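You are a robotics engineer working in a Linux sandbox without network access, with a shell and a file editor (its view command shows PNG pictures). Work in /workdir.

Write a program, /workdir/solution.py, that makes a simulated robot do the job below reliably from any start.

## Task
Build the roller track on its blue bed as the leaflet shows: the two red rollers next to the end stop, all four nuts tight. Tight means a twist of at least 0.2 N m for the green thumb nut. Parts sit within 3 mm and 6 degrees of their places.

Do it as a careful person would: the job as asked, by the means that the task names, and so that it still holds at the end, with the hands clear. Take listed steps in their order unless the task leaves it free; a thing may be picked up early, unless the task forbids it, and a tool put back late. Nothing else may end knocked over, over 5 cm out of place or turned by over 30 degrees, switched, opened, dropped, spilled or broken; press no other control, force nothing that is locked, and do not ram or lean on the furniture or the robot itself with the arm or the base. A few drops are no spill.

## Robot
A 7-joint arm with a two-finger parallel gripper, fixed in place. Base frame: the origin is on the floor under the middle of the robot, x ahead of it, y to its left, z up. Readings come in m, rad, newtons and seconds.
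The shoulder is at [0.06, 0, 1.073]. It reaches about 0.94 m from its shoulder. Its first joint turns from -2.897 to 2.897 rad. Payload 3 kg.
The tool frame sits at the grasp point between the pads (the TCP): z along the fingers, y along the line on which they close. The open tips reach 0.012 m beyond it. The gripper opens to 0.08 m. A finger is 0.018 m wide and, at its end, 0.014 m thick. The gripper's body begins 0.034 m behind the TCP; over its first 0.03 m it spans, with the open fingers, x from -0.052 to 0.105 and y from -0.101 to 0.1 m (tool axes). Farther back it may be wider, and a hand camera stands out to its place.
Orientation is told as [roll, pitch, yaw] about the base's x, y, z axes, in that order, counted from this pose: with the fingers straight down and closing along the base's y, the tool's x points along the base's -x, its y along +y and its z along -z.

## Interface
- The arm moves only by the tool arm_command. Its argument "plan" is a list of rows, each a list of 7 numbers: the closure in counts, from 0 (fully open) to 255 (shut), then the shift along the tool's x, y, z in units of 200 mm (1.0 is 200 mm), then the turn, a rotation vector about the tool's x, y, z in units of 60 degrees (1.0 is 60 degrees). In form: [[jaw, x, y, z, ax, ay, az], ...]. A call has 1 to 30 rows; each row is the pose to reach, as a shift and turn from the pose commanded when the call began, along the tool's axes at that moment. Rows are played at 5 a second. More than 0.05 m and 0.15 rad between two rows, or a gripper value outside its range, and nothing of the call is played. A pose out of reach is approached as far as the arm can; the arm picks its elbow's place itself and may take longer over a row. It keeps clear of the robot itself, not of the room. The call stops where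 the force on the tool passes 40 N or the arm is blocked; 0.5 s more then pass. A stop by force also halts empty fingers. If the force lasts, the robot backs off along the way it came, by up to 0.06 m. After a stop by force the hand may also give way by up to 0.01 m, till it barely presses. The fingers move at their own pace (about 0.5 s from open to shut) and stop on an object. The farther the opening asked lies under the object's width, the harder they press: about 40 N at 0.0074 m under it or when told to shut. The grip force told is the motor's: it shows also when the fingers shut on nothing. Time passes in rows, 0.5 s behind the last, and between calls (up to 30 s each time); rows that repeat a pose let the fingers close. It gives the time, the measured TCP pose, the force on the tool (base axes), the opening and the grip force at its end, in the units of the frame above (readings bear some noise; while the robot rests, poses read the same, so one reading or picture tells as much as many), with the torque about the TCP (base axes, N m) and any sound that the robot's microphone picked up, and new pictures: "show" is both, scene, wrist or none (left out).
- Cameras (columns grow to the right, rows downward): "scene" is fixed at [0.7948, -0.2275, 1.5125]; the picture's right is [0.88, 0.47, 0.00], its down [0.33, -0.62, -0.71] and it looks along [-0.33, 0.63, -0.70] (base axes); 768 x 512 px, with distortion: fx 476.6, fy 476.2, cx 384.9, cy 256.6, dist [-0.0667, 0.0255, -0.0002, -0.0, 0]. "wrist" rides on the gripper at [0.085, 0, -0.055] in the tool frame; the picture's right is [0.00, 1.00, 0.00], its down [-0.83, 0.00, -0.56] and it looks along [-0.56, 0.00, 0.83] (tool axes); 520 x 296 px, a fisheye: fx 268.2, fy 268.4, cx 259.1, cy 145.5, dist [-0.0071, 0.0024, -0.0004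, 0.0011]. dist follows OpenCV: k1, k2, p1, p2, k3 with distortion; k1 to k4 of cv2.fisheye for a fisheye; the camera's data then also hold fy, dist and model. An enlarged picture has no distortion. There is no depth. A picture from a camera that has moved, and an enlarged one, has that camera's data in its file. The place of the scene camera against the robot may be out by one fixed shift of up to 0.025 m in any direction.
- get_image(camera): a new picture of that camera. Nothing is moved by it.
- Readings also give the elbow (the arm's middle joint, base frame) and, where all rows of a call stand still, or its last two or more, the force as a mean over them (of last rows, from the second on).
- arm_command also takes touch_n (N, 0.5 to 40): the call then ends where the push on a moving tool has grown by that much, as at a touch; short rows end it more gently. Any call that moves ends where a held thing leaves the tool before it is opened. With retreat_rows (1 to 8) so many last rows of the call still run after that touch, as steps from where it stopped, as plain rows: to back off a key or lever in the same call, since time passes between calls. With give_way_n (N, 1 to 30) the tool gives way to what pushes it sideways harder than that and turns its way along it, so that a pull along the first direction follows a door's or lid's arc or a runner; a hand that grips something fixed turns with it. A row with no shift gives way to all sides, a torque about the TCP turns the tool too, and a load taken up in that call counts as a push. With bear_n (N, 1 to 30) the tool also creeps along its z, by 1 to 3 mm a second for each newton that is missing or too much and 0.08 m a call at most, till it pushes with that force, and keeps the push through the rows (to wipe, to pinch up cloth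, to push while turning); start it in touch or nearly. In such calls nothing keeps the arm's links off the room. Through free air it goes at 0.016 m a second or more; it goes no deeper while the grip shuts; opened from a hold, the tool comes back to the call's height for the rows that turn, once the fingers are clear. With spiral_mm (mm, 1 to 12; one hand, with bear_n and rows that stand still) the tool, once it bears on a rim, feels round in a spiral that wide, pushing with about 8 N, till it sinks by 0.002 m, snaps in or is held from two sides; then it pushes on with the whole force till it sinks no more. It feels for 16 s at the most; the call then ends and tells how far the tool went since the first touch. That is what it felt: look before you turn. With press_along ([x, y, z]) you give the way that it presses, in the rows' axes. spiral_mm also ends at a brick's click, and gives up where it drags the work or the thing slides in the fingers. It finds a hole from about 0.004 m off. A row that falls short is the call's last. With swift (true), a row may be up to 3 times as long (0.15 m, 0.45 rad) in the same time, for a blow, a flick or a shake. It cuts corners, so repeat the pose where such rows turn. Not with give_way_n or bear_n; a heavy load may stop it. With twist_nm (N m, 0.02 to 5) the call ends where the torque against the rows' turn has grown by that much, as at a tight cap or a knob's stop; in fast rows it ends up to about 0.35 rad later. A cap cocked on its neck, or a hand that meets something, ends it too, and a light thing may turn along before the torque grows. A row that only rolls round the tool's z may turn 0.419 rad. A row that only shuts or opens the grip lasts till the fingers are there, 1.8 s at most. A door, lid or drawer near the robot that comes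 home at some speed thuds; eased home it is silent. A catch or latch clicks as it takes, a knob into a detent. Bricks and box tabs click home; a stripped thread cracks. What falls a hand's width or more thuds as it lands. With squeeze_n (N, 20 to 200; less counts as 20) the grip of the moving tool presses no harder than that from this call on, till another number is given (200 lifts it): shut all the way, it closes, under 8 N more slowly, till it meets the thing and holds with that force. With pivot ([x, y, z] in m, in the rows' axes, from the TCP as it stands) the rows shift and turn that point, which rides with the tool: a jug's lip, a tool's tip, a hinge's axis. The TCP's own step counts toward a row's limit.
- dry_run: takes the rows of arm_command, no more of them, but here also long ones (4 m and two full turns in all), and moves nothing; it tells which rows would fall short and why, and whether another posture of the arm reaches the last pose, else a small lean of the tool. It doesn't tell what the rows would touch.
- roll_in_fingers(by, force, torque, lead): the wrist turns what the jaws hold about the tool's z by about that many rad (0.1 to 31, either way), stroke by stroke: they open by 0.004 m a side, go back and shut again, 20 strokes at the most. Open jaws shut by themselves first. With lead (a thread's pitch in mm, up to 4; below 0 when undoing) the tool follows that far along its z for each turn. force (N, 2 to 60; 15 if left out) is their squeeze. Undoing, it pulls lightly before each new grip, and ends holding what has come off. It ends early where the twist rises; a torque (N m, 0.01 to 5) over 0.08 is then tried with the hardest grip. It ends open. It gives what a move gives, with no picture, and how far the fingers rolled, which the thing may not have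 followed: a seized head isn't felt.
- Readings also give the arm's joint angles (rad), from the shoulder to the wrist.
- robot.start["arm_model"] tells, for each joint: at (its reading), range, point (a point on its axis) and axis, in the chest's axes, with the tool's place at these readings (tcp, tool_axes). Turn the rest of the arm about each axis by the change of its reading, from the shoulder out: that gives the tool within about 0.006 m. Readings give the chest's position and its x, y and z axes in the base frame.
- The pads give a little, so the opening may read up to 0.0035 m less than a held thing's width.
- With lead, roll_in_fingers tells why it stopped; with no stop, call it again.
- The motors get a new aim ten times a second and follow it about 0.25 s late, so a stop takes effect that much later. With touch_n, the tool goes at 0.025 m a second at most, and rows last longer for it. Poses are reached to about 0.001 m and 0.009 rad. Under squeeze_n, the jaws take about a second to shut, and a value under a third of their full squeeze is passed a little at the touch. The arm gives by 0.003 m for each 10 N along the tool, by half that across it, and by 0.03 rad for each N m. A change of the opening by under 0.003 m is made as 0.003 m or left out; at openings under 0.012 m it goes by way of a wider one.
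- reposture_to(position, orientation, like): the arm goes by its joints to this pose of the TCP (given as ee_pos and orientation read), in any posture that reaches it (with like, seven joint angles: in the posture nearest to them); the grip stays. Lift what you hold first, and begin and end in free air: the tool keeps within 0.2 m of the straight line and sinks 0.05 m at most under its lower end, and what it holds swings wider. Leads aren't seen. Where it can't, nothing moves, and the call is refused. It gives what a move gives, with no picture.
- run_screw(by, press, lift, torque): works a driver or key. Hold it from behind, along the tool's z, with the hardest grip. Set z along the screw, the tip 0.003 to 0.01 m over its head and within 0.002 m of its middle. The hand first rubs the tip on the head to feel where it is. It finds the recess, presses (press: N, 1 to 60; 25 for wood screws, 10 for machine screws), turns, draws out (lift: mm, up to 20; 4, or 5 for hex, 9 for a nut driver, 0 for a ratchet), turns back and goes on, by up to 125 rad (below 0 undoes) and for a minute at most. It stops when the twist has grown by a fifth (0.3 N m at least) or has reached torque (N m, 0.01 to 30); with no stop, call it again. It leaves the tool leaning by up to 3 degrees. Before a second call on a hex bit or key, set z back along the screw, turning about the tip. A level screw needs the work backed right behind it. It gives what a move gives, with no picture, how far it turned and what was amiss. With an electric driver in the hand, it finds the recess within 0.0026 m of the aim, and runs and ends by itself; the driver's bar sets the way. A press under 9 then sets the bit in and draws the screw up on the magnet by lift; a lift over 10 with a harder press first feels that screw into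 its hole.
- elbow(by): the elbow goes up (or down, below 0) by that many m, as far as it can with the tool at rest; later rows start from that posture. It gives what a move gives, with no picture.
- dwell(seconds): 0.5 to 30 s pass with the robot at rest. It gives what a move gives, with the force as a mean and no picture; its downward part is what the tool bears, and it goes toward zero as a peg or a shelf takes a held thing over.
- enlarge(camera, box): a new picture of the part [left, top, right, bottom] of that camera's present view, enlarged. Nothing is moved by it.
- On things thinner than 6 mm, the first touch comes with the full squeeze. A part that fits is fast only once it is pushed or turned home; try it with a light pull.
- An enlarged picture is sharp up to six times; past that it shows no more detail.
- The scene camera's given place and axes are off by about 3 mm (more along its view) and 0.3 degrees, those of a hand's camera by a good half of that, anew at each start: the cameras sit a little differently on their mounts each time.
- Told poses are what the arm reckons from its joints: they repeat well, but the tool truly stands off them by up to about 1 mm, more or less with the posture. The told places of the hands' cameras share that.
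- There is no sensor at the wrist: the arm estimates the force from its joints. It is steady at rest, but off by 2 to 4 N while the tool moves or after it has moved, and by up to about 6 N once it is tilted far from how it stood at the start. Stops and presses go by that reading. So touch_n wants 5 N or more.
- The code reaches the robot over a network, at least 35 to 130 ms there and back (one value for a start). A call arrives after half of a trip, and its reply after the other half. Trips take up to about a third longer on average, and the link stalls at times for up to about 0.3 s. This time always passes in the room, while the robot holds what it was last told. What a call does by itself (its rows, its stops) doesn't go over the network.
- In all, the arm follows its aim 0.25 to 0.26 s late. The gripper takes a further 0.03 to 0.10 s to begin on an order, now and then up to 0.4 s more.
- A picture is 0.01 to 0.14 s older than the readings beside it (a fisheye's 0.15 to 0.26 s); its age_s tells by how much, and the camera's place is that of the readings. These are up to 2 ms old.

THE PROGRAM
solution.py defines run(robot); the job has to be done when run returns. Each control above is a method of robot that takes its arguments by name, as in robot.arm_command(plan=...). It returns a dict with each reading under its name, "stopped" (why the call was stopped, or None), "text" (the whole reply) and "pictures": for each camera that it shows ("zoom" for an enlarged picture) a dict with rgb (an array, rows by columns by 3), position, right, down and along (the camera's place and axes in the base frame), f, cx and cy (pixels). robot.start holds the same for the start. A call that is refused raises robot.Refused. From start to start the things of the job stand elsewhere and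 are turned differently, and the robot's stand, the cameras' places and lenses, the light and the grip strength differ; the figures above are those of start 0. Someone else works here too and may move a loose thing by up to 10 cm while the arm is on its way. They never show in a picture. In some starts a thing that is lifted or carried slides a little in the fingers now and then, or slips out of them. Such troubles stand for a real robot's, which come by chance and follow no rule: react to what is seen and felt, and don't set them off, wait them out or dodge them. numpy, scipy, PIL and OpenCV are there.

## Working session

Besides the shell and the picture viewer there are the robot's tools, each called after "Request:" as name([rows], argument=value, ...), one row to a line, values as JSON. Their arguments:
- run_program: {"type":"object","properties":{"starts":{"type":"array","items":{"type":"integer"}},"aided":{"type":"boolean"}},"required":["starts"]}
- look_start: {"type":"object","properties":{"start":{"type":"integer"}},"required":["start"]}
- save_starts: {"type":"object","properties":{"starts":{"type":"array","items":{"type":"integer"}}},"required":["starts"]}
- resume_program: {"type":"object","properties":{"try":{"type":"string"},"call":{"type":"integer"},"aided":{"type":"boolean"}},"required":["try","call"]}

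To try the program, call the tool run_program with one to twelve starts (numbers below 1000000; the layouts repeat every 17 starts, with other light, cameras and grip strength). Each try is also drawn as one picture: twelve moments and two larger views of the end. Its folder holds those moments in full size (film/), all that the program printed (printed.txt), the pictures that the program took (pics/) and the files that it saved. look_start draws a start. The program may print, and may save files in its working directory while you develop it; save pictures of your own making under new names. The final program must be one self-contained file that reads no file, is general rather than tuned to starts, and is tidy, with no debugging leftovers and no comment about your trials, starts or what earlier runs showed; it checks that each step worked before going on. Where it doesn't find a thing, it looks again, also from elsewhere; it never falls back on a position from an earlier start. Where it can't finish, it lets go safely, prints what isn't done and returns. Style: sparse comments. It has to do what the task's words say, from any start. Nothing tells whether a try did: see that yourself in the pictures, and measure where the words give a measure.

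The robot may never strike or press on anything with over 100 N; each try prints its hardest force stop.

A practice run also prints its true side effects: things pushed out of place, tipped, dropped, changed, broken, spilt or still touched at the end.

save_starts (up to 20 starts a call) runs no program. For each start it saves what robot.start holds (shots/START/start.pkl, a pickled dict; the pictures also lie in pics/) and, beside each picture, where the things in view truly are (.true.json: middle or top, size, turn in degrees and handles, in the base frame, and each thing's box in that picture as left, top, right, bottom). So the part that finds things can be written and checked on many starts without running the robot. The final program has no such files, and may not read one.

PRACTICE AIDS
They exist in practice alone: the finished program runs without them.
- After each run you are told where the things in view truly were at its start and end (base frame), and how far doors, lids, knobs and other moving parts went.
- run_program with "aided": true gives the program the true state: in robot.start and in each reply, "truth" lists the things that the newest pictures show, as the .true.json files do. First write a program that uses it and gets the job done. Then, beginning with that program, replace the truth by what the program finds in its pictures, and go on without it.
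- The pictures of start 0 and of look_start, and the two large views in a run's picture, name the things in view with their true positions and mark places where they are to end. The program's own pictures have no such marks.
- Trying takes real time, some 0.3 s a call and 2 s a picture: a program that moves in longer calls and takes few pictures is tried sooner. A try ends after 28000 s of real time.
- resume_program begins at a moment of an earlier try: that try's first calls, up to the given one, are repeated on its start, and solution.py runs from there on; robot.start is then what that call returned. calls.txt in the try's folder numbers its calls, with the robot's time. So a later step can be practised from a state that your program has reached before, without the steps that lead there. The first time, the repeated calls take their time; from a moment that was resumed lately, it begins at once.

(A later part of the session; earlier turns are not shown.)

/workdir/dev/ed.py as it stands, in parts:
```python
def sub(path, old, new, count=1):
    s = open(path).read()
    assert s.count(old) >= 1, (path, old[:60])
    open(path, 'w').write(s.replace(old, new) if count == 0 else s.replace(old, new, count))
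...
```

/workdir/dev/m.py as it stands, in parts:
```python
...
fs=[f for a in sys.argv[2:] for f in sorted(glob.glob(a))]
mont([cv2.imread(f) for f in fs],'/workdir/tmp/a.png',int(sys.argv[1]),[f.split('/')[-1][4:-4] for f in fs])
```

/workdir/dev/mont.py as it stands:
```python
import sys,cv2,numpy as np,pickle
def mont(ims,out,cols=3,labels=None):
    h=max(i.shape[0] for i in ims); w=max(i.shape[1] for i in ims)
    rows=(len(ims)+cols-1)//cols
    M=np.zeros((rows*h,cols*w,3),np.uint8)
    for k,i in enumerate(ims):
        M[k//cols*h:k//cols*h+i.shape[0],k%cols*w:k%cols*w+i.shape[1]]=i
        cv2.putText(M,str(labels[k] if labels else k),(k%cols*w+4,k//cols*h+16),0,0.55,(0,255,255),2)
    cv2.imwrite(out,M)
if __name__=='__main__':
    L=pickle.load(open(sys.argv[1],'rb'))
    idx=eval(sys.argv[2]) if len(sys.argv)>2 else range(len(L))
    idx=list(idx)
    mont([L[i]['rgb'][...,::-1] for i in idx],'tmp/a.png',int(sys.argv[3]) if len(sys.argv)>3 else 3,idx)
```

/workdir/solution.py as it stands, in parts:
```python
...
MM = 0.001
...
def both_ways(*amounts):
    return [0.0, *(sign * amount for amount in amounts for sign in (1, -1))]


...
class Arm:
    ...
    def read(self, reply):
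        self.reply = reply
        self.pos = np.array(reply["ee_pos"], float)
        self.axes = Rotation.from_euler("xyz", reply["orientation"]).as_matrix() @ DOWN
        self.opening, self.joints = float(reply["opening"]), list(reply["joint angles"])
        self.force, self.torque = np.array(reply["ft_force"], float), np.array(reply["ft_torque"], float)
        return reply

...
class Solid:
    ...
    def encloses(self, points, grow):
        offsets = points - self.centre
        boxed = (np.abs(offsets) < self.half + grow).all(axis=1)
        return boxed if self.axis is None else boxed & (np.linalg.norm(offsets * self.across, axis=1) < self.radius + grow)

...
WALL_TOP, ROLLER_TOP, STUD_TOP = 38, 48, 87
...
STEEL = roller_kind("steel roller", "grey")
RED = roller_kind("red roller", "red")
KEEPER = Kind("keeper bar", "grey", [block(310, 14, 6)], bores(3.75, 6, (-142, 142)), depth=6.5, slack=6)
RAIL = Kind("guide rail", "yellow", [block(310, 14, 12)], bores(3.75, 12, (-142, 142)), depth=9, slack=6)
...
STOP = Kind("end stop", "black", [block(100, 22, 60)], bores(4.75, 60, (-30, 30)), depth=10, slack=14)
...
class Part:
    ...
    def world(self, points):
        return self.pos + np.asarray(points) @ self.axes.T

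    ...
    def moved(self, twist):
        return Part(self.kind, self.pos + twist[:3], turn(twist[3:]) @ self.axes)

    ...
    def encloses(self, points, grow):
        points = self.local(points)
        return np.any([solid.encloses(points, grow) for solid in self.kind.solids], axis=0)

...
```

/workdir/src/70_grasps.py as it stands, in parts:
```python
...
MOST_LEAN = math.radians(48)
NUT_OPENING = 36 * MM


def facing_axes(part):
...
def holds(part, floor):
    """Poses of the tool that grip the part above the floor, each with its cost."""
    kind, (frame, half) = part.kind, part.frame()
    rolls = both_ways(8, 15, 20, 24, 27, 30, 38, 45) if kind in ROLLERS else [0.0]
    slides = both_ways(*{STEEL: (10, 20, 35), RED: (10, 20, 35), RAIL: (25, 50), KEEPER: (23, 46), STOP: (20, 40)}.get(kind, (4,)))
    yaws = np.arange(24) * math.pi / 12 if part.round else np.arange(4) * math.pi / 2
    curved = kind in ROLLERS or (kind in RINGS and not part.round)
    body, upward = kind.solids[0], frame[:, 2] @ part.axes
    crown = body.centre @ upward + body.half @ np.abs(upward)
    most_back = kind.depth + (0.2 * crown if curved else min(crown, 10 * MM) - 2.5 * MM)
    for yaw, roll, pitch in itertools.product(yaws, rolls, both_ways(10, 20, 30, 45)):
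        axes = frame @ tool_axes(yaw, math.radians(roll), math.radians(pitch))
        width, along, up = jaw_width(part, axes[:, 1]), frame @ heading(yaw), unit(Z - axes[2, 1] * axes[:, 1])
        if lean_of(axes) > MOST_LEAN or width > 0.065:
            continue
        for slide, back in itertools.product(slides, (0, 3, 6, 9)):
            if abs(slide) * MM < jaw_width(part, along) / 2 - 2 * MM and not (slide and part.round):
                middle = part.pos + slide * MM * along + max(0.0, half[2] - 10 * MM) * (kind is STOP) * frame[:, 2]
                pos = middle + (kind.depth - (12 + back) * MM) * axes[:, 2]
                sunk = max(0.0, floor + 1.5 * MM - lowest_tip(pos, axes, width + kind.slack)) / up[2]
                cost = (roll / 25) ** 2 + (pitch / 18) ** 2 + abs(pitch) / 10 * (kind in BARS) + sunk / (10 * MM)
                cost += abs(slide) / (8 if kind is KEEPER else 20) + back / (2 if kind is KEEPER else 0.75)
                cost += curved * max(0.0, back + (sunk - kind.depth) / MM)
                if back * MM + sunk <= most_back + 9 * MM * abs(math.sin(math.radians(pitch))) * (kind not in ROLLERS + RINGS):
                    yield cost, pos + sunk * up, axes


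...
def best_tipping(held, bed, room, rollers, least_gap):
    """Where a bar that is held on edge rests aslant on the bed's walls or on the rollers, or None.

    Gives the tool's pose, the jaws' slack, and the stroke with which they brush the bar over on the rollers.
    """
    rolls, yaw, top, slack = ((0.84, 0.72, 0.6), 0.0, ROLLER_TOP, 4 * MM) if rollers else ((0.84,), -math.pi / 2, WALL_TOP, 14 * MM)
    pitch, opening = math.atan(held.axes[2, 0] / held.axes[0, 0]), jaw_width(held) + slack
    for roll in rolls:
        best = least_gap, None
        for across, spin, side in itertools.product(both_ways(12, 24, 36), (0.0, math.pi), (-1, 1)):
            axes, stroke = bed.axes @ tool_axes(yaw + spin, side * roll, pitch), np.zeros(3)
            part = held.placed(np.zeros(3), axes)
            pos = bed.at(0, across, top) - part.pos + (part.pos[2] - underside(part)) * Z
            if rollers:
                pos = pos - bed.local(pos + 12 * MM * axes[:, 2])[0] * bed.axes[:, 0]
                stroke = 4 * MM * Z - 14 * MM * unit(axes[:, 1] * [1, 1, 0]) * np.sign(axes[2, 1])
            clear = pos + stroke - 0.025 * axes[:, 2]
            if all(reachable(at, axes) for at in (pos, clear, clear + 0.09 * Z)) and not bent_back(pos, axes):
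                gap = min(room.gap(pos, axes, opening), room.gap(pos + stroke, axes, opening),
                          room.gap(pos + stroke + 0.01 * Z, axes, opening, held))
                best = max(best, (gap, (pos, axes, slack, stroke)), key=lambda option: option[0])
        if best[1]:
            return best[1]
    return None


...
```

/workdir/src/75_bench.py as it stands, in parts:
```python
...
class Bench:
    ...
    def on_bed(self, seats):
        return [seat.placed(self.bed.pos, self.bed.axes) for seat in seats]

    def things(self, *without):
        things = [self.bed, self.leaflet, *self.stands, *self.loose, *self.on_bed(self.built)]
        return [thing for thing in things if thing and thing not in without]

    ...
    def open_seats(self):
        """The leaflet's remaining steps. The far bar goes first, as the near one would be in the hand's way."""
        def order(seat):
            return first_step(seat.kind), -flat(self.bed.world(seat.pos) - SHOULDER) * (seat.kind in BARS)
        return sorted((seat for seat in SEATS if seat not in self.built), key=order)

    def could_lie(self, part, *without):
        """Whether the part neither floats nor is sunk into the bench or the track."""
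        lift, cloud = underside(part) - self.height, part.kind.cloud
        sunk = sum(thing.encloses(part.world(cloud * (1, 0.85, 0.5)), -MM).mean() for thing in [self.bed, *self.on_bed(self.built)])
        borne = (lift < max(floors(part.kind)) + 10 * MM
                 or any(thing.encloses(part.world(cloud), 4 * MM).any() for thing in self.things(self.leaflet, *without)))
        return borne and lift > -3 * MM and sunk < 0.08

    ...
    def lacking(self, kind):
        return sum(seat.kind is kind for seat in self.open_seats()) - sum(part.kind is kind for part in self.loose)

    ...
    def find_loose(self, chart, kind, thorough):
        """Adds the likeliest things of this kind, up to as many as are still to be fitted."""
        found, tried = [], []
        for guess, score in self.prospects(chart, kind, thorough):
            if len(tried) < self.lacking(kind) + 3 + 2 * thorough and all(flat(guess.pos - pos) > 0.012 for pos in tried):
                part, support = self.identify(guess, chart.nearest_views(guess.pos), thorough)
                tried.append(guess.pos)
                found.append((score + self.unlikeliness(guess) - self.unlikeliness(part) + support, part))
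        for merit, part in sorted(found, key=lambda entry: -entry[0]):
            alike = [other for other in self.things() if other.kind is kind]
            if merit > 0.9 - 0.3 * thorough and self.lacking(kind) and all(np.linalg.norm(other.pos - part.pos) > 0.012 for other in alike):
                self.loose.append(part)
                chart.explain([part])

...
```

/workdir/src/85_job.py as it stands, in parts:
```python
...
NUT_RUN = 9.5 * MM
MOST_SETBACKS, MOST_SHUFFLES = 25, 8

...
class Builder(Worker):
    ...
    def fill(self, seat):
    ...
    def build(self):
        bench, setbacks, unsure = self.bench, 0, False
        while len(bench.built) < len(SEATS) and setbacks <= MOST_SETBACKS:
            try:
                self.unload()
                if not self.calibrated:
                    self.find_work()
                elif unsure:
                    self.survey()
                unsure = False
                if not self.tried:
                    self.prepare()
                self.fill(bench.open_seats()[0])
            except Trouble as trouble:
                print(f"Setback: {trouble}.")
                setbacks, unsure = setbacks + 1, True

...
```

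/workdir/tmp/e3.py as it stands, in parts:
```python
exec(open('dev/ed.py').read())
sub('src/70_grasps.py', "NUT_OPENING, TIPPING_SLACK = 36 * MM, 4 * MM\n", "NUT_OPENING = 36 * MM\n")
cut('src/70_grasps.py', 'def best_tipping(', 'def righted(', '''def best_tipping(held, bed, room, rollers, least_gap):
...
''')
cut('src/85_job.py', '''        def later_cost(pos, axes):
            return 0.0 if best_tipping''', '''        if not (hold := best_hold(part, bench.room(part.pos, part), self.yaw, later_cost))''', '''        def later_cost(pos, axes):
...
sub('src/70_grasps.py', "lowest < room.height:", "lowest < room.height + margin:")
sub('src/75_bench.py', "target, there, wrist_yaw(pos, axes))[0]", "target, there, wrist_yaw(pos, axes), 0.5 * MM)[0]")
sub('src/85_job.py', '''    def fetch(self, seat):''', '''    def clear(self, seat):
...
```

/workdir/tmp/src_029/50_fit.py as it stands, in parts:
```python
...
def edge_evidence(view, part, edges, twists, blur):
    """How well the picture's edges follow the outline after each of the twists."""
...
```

```bash
cd /workdir && cat src/30_view.py src/50_fit.py src/55_chart.py src/60_eye.py
```

```text
# ---------------------------------------------------------------- pictures

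def sample(image, pixels):
    """Bilinear values of the image at pixel places of any shape."""
    places = pixels.reshape(-1, 2).astype(np.float32)
    count = len(places)
    places = np.pad(places, ((0, -count % 1024 if count else 1024), (0, 0))).reshape(-1, 1024, 2)
    values = cv2.remap(image, places, None, cv2.INTER_LINEAR, borderMode=cv2.BORDER_REPLICATE)
    return values.reshape(-1, *image.shape[2:])[:count].reshape(pixels.shape[:-1] + image.shape[2:])


class View:
    """A picture with its camera. Mount corrects the camera's told pose; blinds block its sight."""

    def __init__(self, picture):
        self.rgb = picture["rgb"]
        self.size = np.array(self.rgb.shape[1::-1])
        self.focal = np.array([picture["f"], picture.get("fy", picture["f"])])
        self.centre = np.array([picture["cx"], picture["cy"]]) - 0.5
        self.model, self.dist = picture.get("model"), picture.get("dist")
        left, _, right = np.linalg.svd(np.c_[picture["right"], picture["down"], picture["along"]])
        self.told = np.array(picture["position"], float), left @ right
        self.blinds = []
        self.remount(np.zeros(6))

    def remount(self, mount):
        self.eye = self.told[0] + self.told[1] @ mount[:3]
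        self.axes = self.told[1] @ turn(mount[3:])

    def project(self, points):
        local = (points - self.eye) @ self.axes
        across, depth = local[..., :2], local[..., 2:]
        radius = np.maximum(np.linalg.norm(across, axis=-1, keepdims=True), 1e-9)
        if self.model == "fisheye":
            angle = np.arctan2(radius, depth)
            scale = angle * np.polyval([*self.dist[::-1], 1.0], angle ** 2) / radius
        else:
            scale = 1 / np.maximum(depth, 1e-6)
            if self.dist is not None:
                scale = scale * np.polyval([self.dist[1], self.dist[0], 1.0], np.minimum((radius * scale) ** 2, 2.0))
        return across * scale * self.focal + self.centre

    def frames(self, points, border=3):
        pixels = self.project(points)
        return ((pixels >= border) & (pixels <= self.size - 1 - border)).all(axis=-1)

    def pixel_size(self, points):
        return np.linalg.norm(points - self.eye, axis=-1) / self.focal[0]

    def tones(self, blur):
        """Log brightness, red against green and blue against green."""
        red, green, blue = np.moveaxis(np.log(cv2.GaussianBlur(self.rgb.astype(np.float32), (0, 0), blur) + 4), 2, 0)
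        return np.dstack([(red + green + blue) / 3, red - green, blue - green])

# ---------------------------------------------------------------- fitting shapes to pictures

def edge_normals(view, part, edges):
    points = part.world(edges[:, :3])
    pixels = view.project(points)
    along = unit(view.project(points + 1e-4 * edges[:, 3:] @ part.axes.T) - pixels)
    return points, pixels, along[:, ::-1] * [1, -1]


def match_edges(view, part, edges, reach):
    """For each model edge point the picture's edge across it: pixel, normal and contrast."""
    points, pixels, normals = edge_normals(view, part, edges)
    reach = max(2.5, reach / np.median(view.pixel_size(points)))
    offsets = np.linspace(-reach - 3, reach + 3, 41)
    step = offsets[1] - offsets[0]
    across = pixels[:, None] + offsets[:, None] * normals[:, None]
    image = view.rgb.astype(np.float32)
    profiles = np.mean([sample(image, across + side * normals[:, None, ::-1] * [1, -1]) for side in (-2, -1, 0, 1, 2)], axis=0)
    slope = np.linalg.norm(gaussian_filter1d(profiles, max(1.0 / step, 0.8), axis=1, order=1), axis=2)
    slope *= 3 / max(step, 0.3) ** 0.5 / step ** 0.5 / (profiles.mean(axis=(1, 2))[:, None] + 12)
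    peaks = (slope[:, 1:-1] >= slope[:, :-2]) & (slope[:, 1:-1] >= slope[:, 2:])
    best = 1 + (np.sqrt(slope[:, 1:-1]) * peaks * np.exp(-(offsets[1:-1] / reach) ** 2)).argmax(axis=1)
    before, peak, after = (slope[np.arange(len(best)), best + k] for k in (-1, 0, 1))
    offset = offsets[best] + step * np.clip(0.5 * (before - after) / np.minimum(before - 2 * peak + after, -1e-9), -1, 1)
    return pixels + offset[:, None] * normals, normals, peak


def edge_evidence(view, part, edges, twists, blur):
    """How well the picture's edges follow the outline after each of the twists."""
    points, _, normals = edge_normals(view, part, edges)
    blur = max(0.8, blur / np.median(view.pixel_size(points)))
    shrink = max(1, int(blur / 2))
    image = cv2.resize(view.rgb.astype(np.float32), None, fx=1 / shrink, fy=1 / shrink, interpolation=cv2.INTER_AREA)
    blur /= shrink
    image = cv2.GaussianBlur(image, (0, 0), blur)
    down, right = np.gradient(image, axis=(0, 1)) * (2.5 * blur / (image.mean(axis=2, keepdims=True) + 12))
    tensor = np.dstack([(right * right).sum(axis=2), (right * down).sum(axis=2), (down * down).sum(axis=2)])
    places = points + twists[:, None, :3] + np.cross(twists[:, None, 3:], points - part.pos)
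    found = sample(tensor.astype(np.float32), (view.project(places) + 0.5) / shrink - 0.5)
    across = (found * np.c_[normals[:, 0] ** 2, 2 * normals.prod(axis=1), normals[:, 1] ** 2]).sum(axis=2)
    along = found[..., 0] + found[..., 2] - across
    strength = np.maximum(np.sqrt(np.maximum(across, 0)) - np.sqrt(np.maximum(along, 0)), 0)
    return (strength / (strength + 0.25)).sum(axis=1)


def freedoms(shift, spin=(0, 0, 0), axes=np.eye(3)):
    """The twists, one to a row, by which a pose may be off: mm along and degrees about the axes."""
    twists = np.zeros((6, 6))
    twists[:3, :3], twists[3:, 3:] = (axes * shift).T * MM, (axes * np.radians(spin)).T
    return twists[np.any(twists, axis=1)]


def sweeps_of(part, free):
    """How far each of the freedoms moves the part's surface."""
    arms = part.kind.cloud[::5] @ part.axes.T
    return np.linalg.norm(free[:, None, :3] + np.cross(free[:, None, 3:], arms), axis=2).max(axis=1)


def rough_fits(start, sights, free, finest, count):
    """The likeliest amounts of the freedoms, from grids that get finer and finer."""
    sweeps = sweeps_of(start, free)
    found, ranges = [np.zeros(len(free))], 2.0 * sweeps * (sweeps >= np.sort(sweeps)[-3:][0])
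    while ranges.max() > 1.5 * finest:
        step = max(finest, ranges.max() / 6)
        steps = [np.arange(-int(span / step), int(span / step) + 1) * step / max(sweep, 1e-9) for span, sweep in zip(ranges, sweeps)]
        grid, peaks = np.array(list(itertools.product(*steps))), []
        for amounts in found:
            scores = sum(edge_evidence(view, start.moved(amounts @ free), edges, grid @ free, 0.6 * step) for view, edges in sights)
            scores *= 1 - 0.015 * ((grid + amounts) ** 2).sum(axis=1)
            for _ in range(count // len(found)):
                best = grid[scores.argmax()]
                peaks.append(amounts + best)
                scores[(np.abs(grid - best) * sweeps).max(axis=1) < 1.5 * step] = 0
        found, ranges = peaks, np.minimum(ranges, 1.4 * step)
    return found


def refine(start, amounts, views, free, others, finest):
    for reach in (2.0, 1.2, 0.8, 0.6):
        part, rows, misses, scales, contrasts = start.moved(amounts @ free), [], [], [], []
        for view in views:
            edges = part.outline(view, others)
            if len(edges):
                pixels, normals, contrast = match_edges(view, part, edges, reach * finest)
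                points = part.world(edges[:, :3])
                here, size = view.project(points), view.pixel_size(points)
                nudged = view.project(points + 0.01 * (free[:, None, :3] + np.cross(free[:, None, 3:], points - part.pos)))
                rows.append((((nudged - here) * normals).sum(axis=2) * size).T / 0.01)
                misses.append(((pixels - here) * normals).sum(axis=1) * size)
                scales.append(np.maximum(0.2 * MM, 0.7 * size))
                contrasts.append(contrast)
        if not rows:
            return part, 0.0
        rows, misses, scales, contrasts = map(np.concatenate, (rows, misses, scales, contrasts))
        change = np.zeros(len(free))
        for width in (2.0 * reach, 1.5 * reach, max(reach, 1.0)):
            weights = np.clip(contrasts / 0.3 - 0.15, 0, 1) / (1 + ((misses - rows @ change) / scales / width) ** 2)
            weights *= 0.04 / scales ** 2
            change = np.linalg.solve(rows.T * weights @ rows + np.eye(len(free)), rows.T * weights @ misses - amounts)
        amounts = amounts + change
    matched = (np.abs(misses - rows @ change) < 2 * scales) & (contrasts > 0.1)
    return start.moved(amounts @ free), matched.sum() / max(len(matched), 60)


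def best_of(fits):
    return max(fits, key=lambda found: found[1], default=(None, 0.0))


def fit(part, views, free, others=()):
    """The part moved onto the views' edges, and the share of its outline that they bear out."""
    sights = [(view, edges) for view in views if len(edges := part.outline(view, others, 200)) > 10]
    if not sights:
        return part, 0.0
    finest = max(0.8 * MM, 1.2 * min(view.pixel_size(part.world(edges[:, :3])).mean() for view, edges in sights))
    guesses = rough_fits(part, sights, free, finest, 4 if part.kind.colour == "grey" else 1)
    return best_of(refine(part, amounts, [view for view, _ in sights], free, others, finest) for amounts in guesses)


def wide_fit(part, views, free, others=()):
    """A fit from far off in all freedoms: the best of many random poses are varied, ever more finely."""
    dice, sweeps = np.random.default_rng(0), sweeps_of(part, free)
    amounts = dice.uniform(-1, 1, (6000, len(free)))
    for step in np.array([4.0, 3.2, 2.5, 2.0, 1.5, 1.1, 0.8]) * MM:
        scores = np.zeros(len(amounts))
        for view in views:
            if len(edges := part.outline(view, others if step < 3 * MM else (), 70)) > 10:
                scores += edge_evidence(view, part, edges, amounts @ free, 0.6 * step)
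        best = amounts[np.argsort(-scores)[:60]]
        part, best = part.moved(best[0] @ free), best - best[0]
        amounts = np.vstack([best, np.repeat(best, 25, axis=0) + dice.normal(size=(1500, len(free))) * 0.7 * step / sweeps])
    return fit(part, views, free * (1.5 * MM / sweeps)[:, None], others)


# ---------------------------------------------------------------- finding things by their colour

WOOD = np.array([4.7, 0.17, -0.37])
HUES = {"wood": (0.0, 0.0), "grey": (-0.17, 0.30), "red": (0.8, 0.23), "yellow": (0.02, -0.85),
        "blue": (-0.48, 0.65), "green": (-0.6, 0.0)}


def wood_tone(views):
    tones = np.vstack([view.tones(1.0)[::4, ::4].reshape(-1, 3) for view in views])
    tone = WOOD
    for width in (0.2, 0.14, 0.1):
        alike = np.linalg.norm(tones[:, 1:] - tone[1:], axis=1) < width
        tone = np.median(tones[alike], axis=0) if alike.any() else tone
    return tone


def colour_masks(view, wood):
    tones = view.tones(0.7) - wood
    nearest = np.argmin([np.linalg.norm(tones[..., 1:] - hue, axis=2) for hue in HUES.values()], axis=0)
    masks = {colour: nearest == index for index, colour in enumerate(HUES)}
    masks["black"] = (masks["grey"] & (tones[..., 0] < -0.6)) | (masks["wood"] & (tones[..., 0] < -1.4))
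    masks["grey"] &= tones[..., 0] > -1.3
    masks["paper"] = ~masks["wood"]
    return masks


def colour_share(view, wood, colour, points):
    return sample(np.float32(colour_masks(view, wood)[colour]), view.project(points)).mean()


def boss_is_up(nut, view, wood):
    """Seen aslant, a nut's raised boss hides most of the green rim beyond it."""
    top = nut.pos + NUT.half[2] * Z
    away = top - view.eye
    spokes = np.array([heading(angle_of(away) + spread) for spread in np.linspace(-0.4, 0.4, 9)])
    rim = 15 * colour_share(view, wood, NUT.colour, top + spokes[:, None] * np.linspace(3, 18, 100)[:, None] * MM)
    return rim < 4.7 - 2 * flat(away) / abs(away[2])


def covered(view, parts):
    """The pixels that these parts take up, with a little to spare."""
    mask = np.zeros(view.rgb.shape[:2], np.uint8)
    for part in parts:
        points = part.world(part.kind.skin)
        points = points[view.frames(points, 0)]
        if len(points):
            dots = np.zeros_like(mask)
            dots[tuple(np.round(view.project(points)[:, ::-1]).astype(int).T)] = 1
            size = 1 + 2 * math.ceil(1.5 * MM / view.pixel_size(points).min())
            mask |= cv2.dilate(dots, np.ones((size, size)))
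    return mask > 0


class Chart:
    """The views' colours laid onto level planes over the bench."""

    def __init__(self, views, centre, span, cell=2 * MM):
        self.views, self.cell = views, cell
        self.wood = wood_tone(views)
        self.masks = [colour_masks(view, self.wood) for view in views]
        self.explained = [{None: covered(view, view.blinds)} for view in views]
        steps = np.arange(-span, span, cell)
        self.places = centre + np.dstack([*np.meshgrid(steps, steps), np.zeros((len(steps),) * 2)])
        self.bare = self.layer("wood", 0.0)
        self.on_bench = cv2.blur(self.bare, (round(0.07 / cell),) * 2) > 0.2

    def cells(self, points):
        return (points - self.places[0, 0])[..., :2] / self.cell

    def clearance(self, points):
        """For each place how far the bench round it is bare and free of these points."""
        free = np.uint8(cv2.blur(self.bare, (3, 3)) > 0.6)
        free[tuple(np.clip(np.round(self.cells(points)), 0, len(free) - 1).astype(int).T[::-1])] = 0
        return cv2.distanceTransform(free, cv2.DIST_L2, 5) * self.cell

    def explain(self, parts):
        for view, explained in zip(self.views, self.explained):
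            for part in parts:
                explained[part.kind.colour] = explained.get(part.kind.colour, False) | covered(view, [part])

    def nearest_views(self, point):
        return sorted((view for view in self.views if view.frames(point)), key=lambda view: view.pixel_size(point))[:4]

    def layer(self, colour, height, on_top=False):
        """For each place the share of the views that show the colour there.

        Known things are left out; on_top leaves out only those of this colour.
        """
        points = self.places + height * Z
        total = np.zeros((*points.shape[:2], 2))
        for view, masks, explained in zip(self.views, self.masks, self.explained):
            unknown = ~np.any([mask for key, mask in explained.items() if not on_top or key in (None, colour)], axis=0)
            image = np.float32(np.dstack([masks[colour] & unknown, unknown]))
            shown = cv2.remap(image, np.float32(view.project(points)), None, cv2.INTER_LINEAR)
            total += shown * (MM / view.pixel_size(points))[..., None] ** 3
        doubt = 0.05 * on_top
        return np.float32((total[..., 0] + 0.4 * doubt) / (total[..., 1] + doubt + 1e-3))

    def stencil(self, skin):
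        """Rewards the colour on a thing's footprint and punishes it in a band around."""
        half = math.ceil((np.abs(skin[:, :2]).max() + 12 * MM) / self.cell)

        def distance(points):
            outside = np.ones((2 * half + 1,) * 2, np.uint8)
            outside[tuple(np.round(points[:, 1::-1] / self.cell + half).astype(int).T)] = 0
            return cv2.distanceTransform(cv2.medianBlur(outside, 3), cv2.DIST_L2, 3) * self.cell

        low = distance(skin[skin[:, 2] < 0.04])
        inside, band = low == 0, (distance(skin) > 3.5 * MM) & (low < 10.5 * MM)
        return np.float32(inside / inside.sum() - band / band.sum())

    def candidates(self, kind, height, axes, count, within=True, on_top=False):
        """The best matches of the kind's footprint, each with its score."""
        skin = kind.skin @ axes.T
        layer = self.layer(kind.colour, height + (0.015 if kind in (BED, LEAFLET) else 0.7 * skin[:, 2].max()), on_top)
        size = np.abs(skin[:, :2]).max(axis=0)
        period, step = (2 * math.pi, 0.06) if kind in (BED, LEAFLET) else (math.pi, min(0.4, 5 * MM / size.max()))
        best, best_yaw = np.zeros_like(layer), np.zeros(layer.shape)
        for yaw in [0.0] if kind in RINGS and abs(axes[2, 2]) > 0.9 else np.arange(0, period, step):
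            score = cv2.filter2D(layer, -1, self.stencil(skin @ turn(yaw * Z).T), borderType=cv2.BORDER_CONSTANT)
            best_yaw[score > best] = yaw
            best = np.maximum(best, score)
        best *= self.on_bench & within
        found = []
        while len(found) < count and best.max() > 0.2:
            peak = np.unravel_index(best.argmax(), best.shape)
            spin = turn(best_yaw[peak] * Z)
            found.append((Part(kind, self.places[peak] + height * Z, spin @ axes), float(best[peak])))
            best[(np.abs((self.places - self.places[peak]) @ spin)[..., :2] < size * [1.6, 1] + 9 * MM).all(axis=2)] = 0
        return found


# ---------------------------------------------------------------- the hand camera

class Eye:
    """The camera's pose is reckoned from the tool's, so that the two agree."""

    def __init__(self, arm):
        self.arm, self.mount = arm, np.zeros(6)
        self.lens = View(arm.ask("get_image", camera="wrist")["pictures"]["wrist"])
        self.place = (self.lens.eye - arm.pos) @ arm.axes, arm.axes.T @ self.lens.axes

    def posed(self, view, pos, axes):
        view.told = pos + axes @ self.place[0], axes @ self.place[1]
        view.blinds = [hand_at(pos, axes, self.arm.opening)]
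        view.remount(self.mount)
        return view

    def forecast(self, pos, axes):
        return self.posed(copy.copy(self.lens), pos, axes)

    def picture(self, spot=None):
        """The whole view or, for a spot (a point and a radius), that part enlarged."""
        arm = self.arm
        if spot is None:
            picture = arm.ask("get_image", camera="wrist")["pictures"]["wrist"]
        else:
            view, (point, radius) = self.forecast(arm.pos, arm.axes), spot
            half = int(np.clip(radius / view.pixel_size(point), 43, view.size.min() // 2))
            x, y = (int(middle) for middle in np.clip(view.project(point), half, view.size - half))
            picture = arm.ask("enlarge", camera="wrist", box=[x - half, y - half, x + half, y + half])["pictures"]["zoom"]
        return self.posed(View(picture), arm.pos, arm.axes)

    def calibrate(self, sightings, guess):
        """Finds the camera's mount from sightings (view and pixel) of one point; returns the point and the misses."""
        def misses(values):
            for view, _ in sightings:
                view.remount(values[:6] * MM)
            point = guess + values[6:] * MM
            return np.array([(view.project(point) - pixel) * view.pixel_size(point) for view, pixel in sightings]) / MM

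        def costs(values):
            return np.r_[misses(values).ravel() / 0.15, values[:3] / 4, values[3:6] / 4]

        values = least_squares(costs, np.zeros(9), loss="soft_l1", f_scale=2.0).x
        return values[:6] * MM, guess + values[6:] * MM, np.linalg.norm(misses(values), axis=1) * MM
```

```bash
cd /workdir && cat > tmp/e4.py <<'E'
exec(open('dev/ed.py').read())
sub('src/50_fit.py', "        steps = [np.arange(-int(span / step), int(span / step) + 1) * step / max(sweep, 1e-9) for span, sweep in zip(ranges, sweeps)]\n",
 "        steps = [np.arange(-int(span / step), int(span / step) + 1) * step / max(sweep, 1e-9)\n                 for span, sweep in zip(ranges, sweeps)]\n")
sub('src/50_fit.py', "            scores = sum(edge_evidence(view, start.moved(amounts @ free), edges, grid @ free, 0.6 * step) for view, edges in sights)\n",
 "            part = start.moved(amounts @ free)\n            scores = sum(edge_evidence(view, part, edges, grid @ free, 0.6 * step) for view, edges in sights)\n")
sub('src/70_grasps.py', "    slides = both_ways(*{STEEL: (10, 20, 35), RED: (10, 20, 35), RAIL: (25, 50), KEEPER: (23, 46), STOP: (20, 40)}.get(kind, (4,)))\n",
 "    slides = both_ways(*SLIDES.get(kind, (4,)))\n")
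sub('src/70_grasps.py', "NUT_OPENING = 36 * MM\n", "NUT_OPENING = 36 * MM\nSLIDES = {STEEL: (10, 20, 35), RED: (10, 20, 35), RAIL: (25, 50), KEEPER: (23, 46), STOP: (20, 40)}\n")
sub('src/70_grasps.py', "    rolls, yaw, top, slack = ((0.84, 0.72, 0.6), 0.0, ROLLER_TOP, 4 * MM) if rollers else ((0.84,), -math.pi / 2, WALL_TOP, 14 * MM)\n",
 "    rolls, slack = ((0.84, 0.72, 0.6), 4 * MM) if rollers else ((0.84,), 14 * MM)\n    yaw, top = (0.0, ROLLER_TOP) if rollers else (-math.pi / 2, WALL_TOP)\n")
sub('src/75_bench.py', "        sunk = sum(thing.encloses(part.world(cloud * (1, 0.85, 0.5)), -MM).mean() for thing in [self.bed, *self.on_bed(self.built)])\n",
 "        core = part.world(cloud * (1, 0.85, 0.5))\n        sunk = sum(thing.encloses(core, -MM).mean() for thing in [self.bed, *self.on_bed(self.built)])\n")
sub('src/75_bench.py', """            alike = [other for other in self.things() if other.kind is kind]
            if merit > 0.9 - 0.3 * thorough and self.lacking(kind) and all(np.linalg.norm(other.pos - part.pos) > 0.012 for other in alike):
""", """            new = all(np.linalg.norm(other.pos - part.pos) > 0.012 for other in self.things() if other.kind is kind)
            if merit > 0.9 - 0.3 * thorough and self.lacking(kind) and new:
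""")
sub('src/85_job.py', "MOST_SETBACKS, MOST_SHUFFLES = 25, 8", "MOST_SETBACKS, MOST_SHUFFLES = 10, 8")
sub('src/85_job.py', "                self.fill(bench.open_seats()[0])\n", "                self.fill(bench.open_seats()[0])\n                setbacks = 0\n")
E
python3 tmp/e4.py && ./build.sh && python3 -m pyflakes solution.py 2>&1 | head; (python3 dev/mock.py 0 4 7:spacer 7:stop & python3 dev/mock.py 13 6 7:flip 16; wait); timeout 200 python3 tmp/t2.py 10 | cut -c1-200; rm -rf tmp/src_031; cp -r src tmp/src_031; cp solution.py tmp/solution_031.py; md5sum solution.py; grep -n "open(\|pickle\|truth\|say(" solution.py
```

```text
2043 solution.py
python3.13: No module named pyflakes
0  19 calls581 reach5 ASIDE-red red:L20g1.4 ste:L31g1.2 spa:L30g10.4 69s
13  19 calls561 reach18 thu:L20g7.8 90s
4  19 calls582 reach6 ste:L18g1.3 spa:L20g21.3 ASIDE-end spa:L30g25.5 thu:L20g21.3 thu:L30g25.5 72s
6  19 calls563 reach4 ste:L22g2.6 71s
7 flip 19 calls257 reach11 thu:L45g7.7 set_down=True/0s/L31 turn_up=True/13s thu:L20g1.8 set_down=True/0s/L39 turn_up=True/4s thu:L20g21.3 30s
7 spacer 19 calls371 reach11 spa:L45g7.7 set_down=True/0s/L26 turn_up=True/13s thu:L20g21.3 62s
7 stop 19 calls91 reach54 end:L45g7.7 set_down=True/0s/L45 turn_up=True/1s end:L45g42.3 set_down=True/0s/L45 turn_up=True/1s 3s
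16  19 calls557 reach9 ste:L18g1.3 71s
10 19 ['gui d0 upFalse z7'] 42s
a7eb7b22370800c896d0df262a290242  solution.py
```

Request:
run_program(starts=[520,510,514,523])

```text
start 520: the program ran to its end; ended at 1824 s after 863 calls; force stops 0; side effects: none; picture: runs/031_start520/film.png
truly, at the start (base frame, m): track bed middle [0.438, 0.438, 0.783], turned -45.0 degrees; steel roller middle [0.121, 0.538, 0.764], turned -132.0 degrees; steel roller middle [0.308, 0.747, 0.764], turned -132.0 degrees; steel roller middle [0.196, 0.621, 0.764], turned -132.0 degrees; steel roller middle [0.233, 0.663, 0.764], turned -132.0 degrees; red brake roller middle [0.158, 0.58, 0.764], turned -132.0 degrees; red brake roller middle [0.27, 0.705, 0.764], turned -132.0 degrees; keeper bar middle [0.238, 0.301, 0.753], turned -47.0 degrees; yellow guide rail middle [0.288, 0.349, 0.756], turned -47.0 degrees; keeper bar middle [0.263, 0.325, 0.753], turned -47.0 degrees; yellow guide rail middle [0.366, 0.353, 0.747], turned -46.0 degrees; short spacer middle [0.683, 0.056, 0.749], turned -107.0 degrees; short spacer middle [0.546, 0.127, 0.749], turned -65.0 degrees; short spacer middle [0.549, 0.009, 0.749], turned 173.0 degrees; short spacer middle [0.829, 0.184, 0.749], turned 144.0 degrees; end stop middle [0.703, 0.003, 0.77], turned -54.0 degrees
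truly, at the end (base frame, m): track bed middle [0.438, 0.438, 0.783], turned -45.0 degrees; steel roller middle [0.346, 0.533, 0.773], turned 135.0 degrees; steel roller middle [0.443, 0.434, 0.773], turned 135.0 degrees; steel roller middle [0.378, 0.499, 0.773], turned 134.0 degrees; steel roller middle [0.411, 0.467, 0.773], turned 135.0 degrees; red brake roller middle [0.475, 0.401, 0.773], turned 135.0 degrees; red brake roller middle [0.508, 0.369, 0.773], turned 134.0 degrees; keeper bar middle [0.475, 0.497, 0.781], turned -45.0 degrees; yellow guide rail middle [0.378, 0.403, 0.808], turned -45.0 degrees; keeper bar middle [0.377, 0.402, 0.781], turned -45.0 degrees; yellow guide rail middle [0.475, 0.497, 0.808], turned -46.0 degrees; short spacer middle [0.478, 0.3, 0.793], turned -76.0 degrees; short spacer middle [0.375, 0.598, 0.793], turned -23.0 degrees; short spacer middle [0.279, 0.504, 0.793], turned -127.0 degrees; short spacer middle [0.575, 0.396, 0.793], turned 173.0 degrees; end stop middle [0.548, 0.326, 0.778], turned -45.0 degrees
The track is built.

start 510: the program ran to its end; ended at 2098 s after 1045 calls; force stops 0; side effects: none; picture: runs/031_start510/film.png
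truly, at the start (base frame, m): track bed middle [0.519, 0.534, 0.783], turned -52.0 degrees; steel roller middle [0.166, 0.627, 0.764], turned -131.0 degrees; steel roller middle [0.351, 0.837, 0.764], turned -131.0 degrees; steel roller middle [0.24, 0.711, 0.764], turned -131.0 degrees; steel roller middle [0.277, 0.753, 0.764], turned -131.0 degrees; red brake roller middle [0.203, 0.669, 0.764], turned -131.0 degrees; red brake roller middle [0.314, 0.795, 0.764], turned -131.0 degrees; keeper bar middle [0.342, 0.365, 0.753], turned -50.0 degrees; yellow guide rail middle [0.396, 0.409, 0.756], turned -50.0 degrees; keeper bar middle [0.369, 0.387, 0.753], turned -50.0 degrees; yellow guide rail middle [0.424, 0.432, 0.756], turned -50.0 degrees; short spacer middle [0.571, 0.161, 0.749], turned 46.0 degrees; short spacer middle [0.783, 0.141, 0.749], turned 177.0 degrees; short spacer middle [0.526, 0.165, 0.749], turned 42.0 degrees; short spacer middle [0.797, 0.445, 0.749], turned -49.0 degrees; end stop middle [0.636, 0.228, 0.77], turned 33.0 degrees
truly, at the end (base frame, m): track bed middle [0.52, 0.534, 0.783], turned -52.0 degrees; steel roller middle [0.439, 0.638, 0.773], turned 128.0 degrees; steel roller middle [0.524, 0.529, 0.773], turned 128.0 degrees; steel roller middle [0.467, 0.602, 0.773], turned 128.0 degrees; steel roller middle [0.496, 0.566, 0.773], turned 128.0 degrees; red brake roller middle [0.582, 0.457, 0.773], turned 128.0 degrees; red brake roller middle [0.553, 0.493, 0.773], turned 128.0 degrees; keeper bar middle [0.563, 0.589, 0.781], turned -52.0 degrees; yellow guide rail middle [0.563, 0.589, 0.808], turned -52.0 degrees; keeper bar middle [0.456, 0.504, 0.781], turned -52.0 degrees; yellow guide rail middle [0.456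, 0.505, 0.808], turned -52.0 degrees; short spacer middle [0.474, 0.7, 0.793], turned 85.0 degrees; short spacer middle [0.545, 0.393, 0.793], turned -160.0 degrees; short spacer middle [0.368, 0.616, 0.793], turned 92.0 degrees; short spacer middle [0.651, 0.477, 0.793], turned -41.0 degrees; end stop middle [0.617, 0.411, 0.778], turned 128.0 degrees
The track is built.

start 514: the program ran to its end; ended at 2880 s after 1399 calls; force stops 0; side effects: none; picture: runs/031_start514/film.png
truly, at the start (base frame, m): track bed middle [0.791, 0.085, 0.783], turned -102.0 degrees; steel roller middle [0.55, 0.384, 0.764], turned -179.0 degrees; steel roller middle [0.83, 0.387, 0.764], turned -179.0 degrees; steel roller middle [0.662, 0.385, 0.764], turned -179.0 degrees; steel roller middle [0.718, 0.386, 0.764], turned -179.0 degrees; red brake roller middle [0.606, 0.385, 0.764], turned -179.0 degrees; red brake roller middle [0.774, 0.386, 0.764], turned -179.0 degrees; keeper bar middle [0.539, 0.063, 0.753], turned -87.0 degrees; yellow guide rail middle [0.609, 0.066, 0.756], turned -87.0 degrees; keeper bar middle [0.574, 0.064, 0.753], turned -87.0 degrees; yellow guide rail middle [0.645, 0.068, 0.756], turned -87.0 degrees; short spacer middle [0.819, -0.411, 0.749], turned 152.0 degrees; short spacer middle [0.623, -0.329, 0.749], turned 99.0 degrees; short spacer middle [0.553, -0.26, 0.749], turned 179.0 degrees; short spacer middle [0.638, -0.253, 0.749], turned -18.0 degrees; end stop middle [0.796, -0.333, 0.77], turned 6.0 degrees
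truly, at the end (base frame, m): track bed middle [0.791, 0.086, 0.783], turned -102.0 degrees; steel roller middle [0.818, 0.215, 0.773], turned 78.0 degrees; steel roller middle [0.789, 0.08, 0.773], turned 78.0 degrees; steel roller middle [0.809, 0.17, 0.773], turned 78.0 degrees; steel roller middle [0.8, 0.125, 0.773], turned 78.0 degrees; red brake roller middle [0.781, 0.035, 0.773], turned 78.0 degrees; red brake roller middle [0.772, -0.01, 0.773], turned 79.0 degrees; keeper bar middle [0.861, 0.088, 0.781], turned -102.0 degrees; yellow guide rail middle [0.861, 0.089, 0.808], turned -102.0 degrees; keeper bar middle [0.727, 0.116, 0.781], turned -102.0 degrees; yellow guide rail middle [0.727, 0.116, 0.808], turned -102.0 degrees; short spacer middle [0.832, -0.051, 0.793], turned 171.0 degrees; short spacer middle [0.699, -0.023, 0.793], turned 132.0 degrees; short spacer middle [0.756, 0.255, 0.793], turned -132.0 degrees; end stop middle [0.576, -0.406, 0.77], turned -9.0 degrees; green thumb nut middle [0.89, 0.227, 0.821], turned 37.0 degrees
Setback: the part slipped out of the fingers.
Setback: no thumb nut can be taken.
Setback: no thumb nut can be taken.
Setback: no thumb nut can be taken.
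Setback: no thumb nut can be taken.
Setback: no thumb nut can be taken.
Setback: no thumb nut can be taken.
Setback: no thumb nut can be taken.
Setback: no thumb nut can be taken.
Setback: no thumb nut can be taken.
Setback: no thumb nut can be taken.
Setback: no thumb nut can be taken.
Not done: 1 x thumb nut, 1 x end stop

start 523: the program ran to its end; ended at 2587 s after 1157 calls; force stops 0; side effects: none; picture: runs/031_start523/film.png
truly, at the start (base frame, m): track bed middle [0.395, 0.513, 0.783], turned 141.0 degrees; steel roller middle [0.021, 0.571, 0.764], turned -130.0 degrees; steel roller middle [0.201, 0.785, 0.764], turned -130.0 degrees; steel roller middle [0.093, 0.657, 0.764], turned -130.0 degrees; steel roller middle [0.129, 0.7, 0.764], turned -130.0 degrees; red brake roller middle [0.057, 0.614, 0.764], turned -130.0 degrees; red brake roller middle [0.165, 0.742, 0.764], turned -130.0 degrees; keeper bar middle [0.217, 0.351, 0.753], turned -45.0 degrees; yellow guide rail middle [0.267, 0.4, 0.756], turned -45.0 degrees; keeper bar middle [0.242, 0.375, 0.753], turned -45.0 degrees; yellow guide rail middle [0.381, 0.34, 0.754], turned -51.0 degrees; short spacer middle [0.369, 0.214, 0.749], turned 14.0 degrees; short spacer middle [0.727, 0.417, 0.749], turned -21.0 degrees; short spacer middle [0.636, 0.345, 0.749], turned 4.0 degrees; short spacer middle [0.693, 0.382, 0.749], turned 176.0 degrees; end stop middle [0.526, 0.131, 0.77], turned -16.0 degrees
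truly, at the end (base frame, m): track bed middle [0.395, 0.513, 0.783], turned 141.0 degrees; steel roller middle [0.498, 0.431, 0.773], turned 141.0 degrees; steel roller middle [0.391, 0.518, 0.773], turned 141.0 degrees; steel roller middle [0.463, 0.46, 0.773], turned 141.0 degrees; steel roller middle [0.427, 0.488, 0.773], turned 141.0 degrees; red brake roller middle [0.355, 0.546, 0.773], turned 141.0 degrees; red brake roller middle [0.318, 0.575, 0.773], turned 141.0 degrees; keeper bar middle [0.451, 0.556, 0.781], turned -38.0 degrees; yellow guide rail middle [0.365, 0.45, 0.808], turned -39.0 degrees; keeper bar middle [0.365, 0.449, 0.781], turned -39.0 degrees; yellow guide rail middle [0.451, 0.556, 0.808], turned -39.0 degrees; short spacer middle [0.562, 0.467, 0.793], turned 14.0 degrees; short spacer middle [0.255, 0.539, 0.793], turned 61.0 degrees; short spacer middle [0.477, 0.361, 0.793], turned 26.0 degrees; short spacer middle [0.34, 0.645, 0.793], turned -164.0 degrees; end stop middle [0.273, 0.612, 0.778], turned -39.0 degrees
Setback: the part slipped out of the fingers.
Setback: the fingers could not take the thumb nut.
Setback: the part slipped out of the fingers.
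Setback: the part slipped out of the fingers.
Setback: the part slipped out of the fingers.
The track is built.
```

```bash
cd /workdir; md5sum solution.py; ls runs/031_start514 runs/031_start514/film; ls runs/031_start514/pics | wc -l; grep -n "left the tool" runs/031_start514/calls.txt runs/031_start523/calls.txt | cut -c1-200; head -c 600 runs/031_start514/calls.txt
```

```text
a7eb7b22370800c896d0df262a290242  solution.py
runs/031_start514:
calls.txt
film
film.png
pics
printed.txt
solution.py

runs/031_start514/film:
00_0s.png
01_57s.png
02_147s.png
03_272s.png
04_442s.png
05_689s.png
06_1004s.png
07_1243s.png
08_1529s.png
09_1985s.png
10_2440s.png
11_2880s.png
700
1 0.1 s get_image
2 0.1 s get_image
3 2.5 s arm_command
4 5.5 s arm_command
5 5.6 s get_image
6 8.2 s arm_command
7 8.3 s get_image
8 10.9 s arm_command
9 11.0 s get_image
10 13.6 s arm_command
11 13.6 s get_image
12 16.6 s arm_command
13 16.7 s get_image
14 19.7 s arm_command
15 19.8 s get_image
16 22.8 s arm_command
17 22.9 s get_image
18 25.9 s arm_command
19 26.0 s get_image
20 29.0 s arm_command
21 29.1 s get_image
22 48.4 s arm_command
23 50.0 s arm_command
24 50.0 s enlarge
25 52.3 s arm_command
26 52.4 s enlarge
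27 56.6 s arm_command
28 56.7 s enlarge
29 59.0 s arm_command
30 59.1 s en
```

View /workdir/runs/031_start514/film.png

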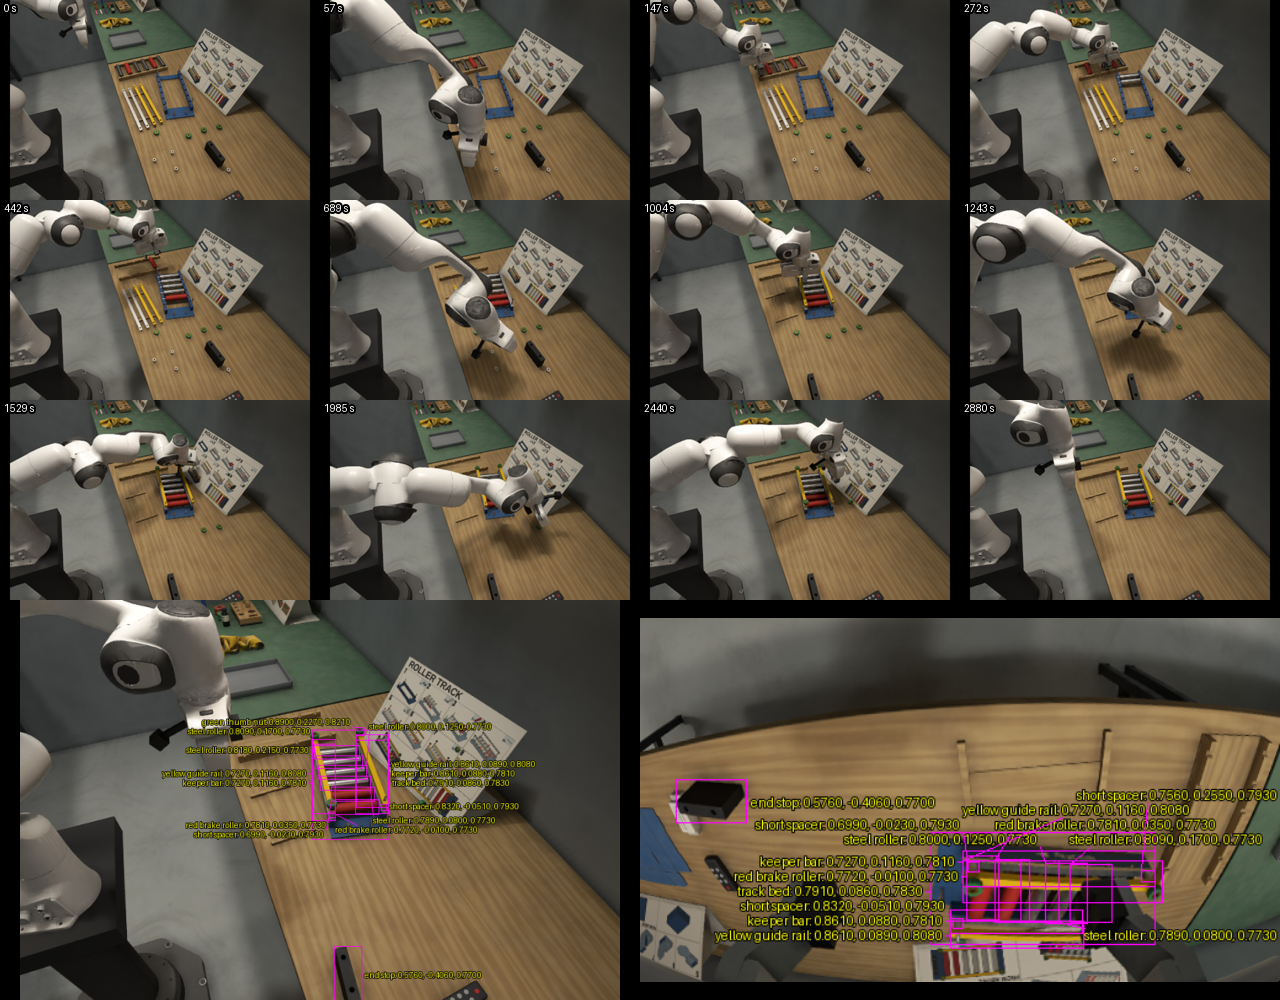

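```bash
cd /workdir && ls runs/031_start514/pics/*.png | tail -32 | xargs -n1 basename | tr '\n' ' '; cat dev/m.py; python3 - <<'E'
import cv2, glob, numpy as np
F=sorted(glob.glob('/workdir/runs/031_start514/pics/*.png'), key=lambda f:int(f.split('/')[-1].split('_')[0]))[-16:]
ims=[cv2.resize(cv2.imread(f),None,fx=1,fy=1) for f in F]
out=np.zeros((4*300,4*420,3),np.uint8)
for k,(i,f) in enumerate(zip(ims,F)):
    s=min(420/i.shape[1],300/i.shape[0]); i=cv2.resize(i,None,fx=s,fy=s); i=np.clip(i*1.4,0,255).astype(np.uint8); cv2.putText(i,f.split('/')[-1],(3,14),0,.5,(0,255,255))
    out[k//4*300:k//4*300+i.shape[0],k%4*420:k%4*420+i.shape[1]]=i
cv2.imwrite('/workdir/tmp/a.png',out)
E
```

```text
435_zoom.png 436_wrist.png 438_zoom.png 439_wrist.png 441_zoom.png 442_zoom.png 443_wrist.png 451_wrist.png 459_zoom.png 460_zoom.png 461_wrist.png 463_zoom.png 464_zoom.png 465_wrist.png 467_zoom.png 468_zoom.png 469_wrist.png 479_wrist.png 488_zoom.png 489_zoom.png 490_wrist.png 492_zoom.png 493_zoom.png 494_wrist.png 496_zoom.png 509_zoom.png 594_zoom.png 595_wrist.png 597_zoom.png 598_wrist.png 600_zoom.png 612_zoom.png import sys,glob,cv2
sys.path.insert(0,'/workdir/dev')
from mont import mont
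fs=[f for a in sys.argv[2:] for f in sorted(glob.glob(a))]
mont([cv2.imread(f) for f in fs],'/workdir/tmp/a.png',int(sys.argv[1]),[f.split('/')[-1][4:-4] for f in fs])
```

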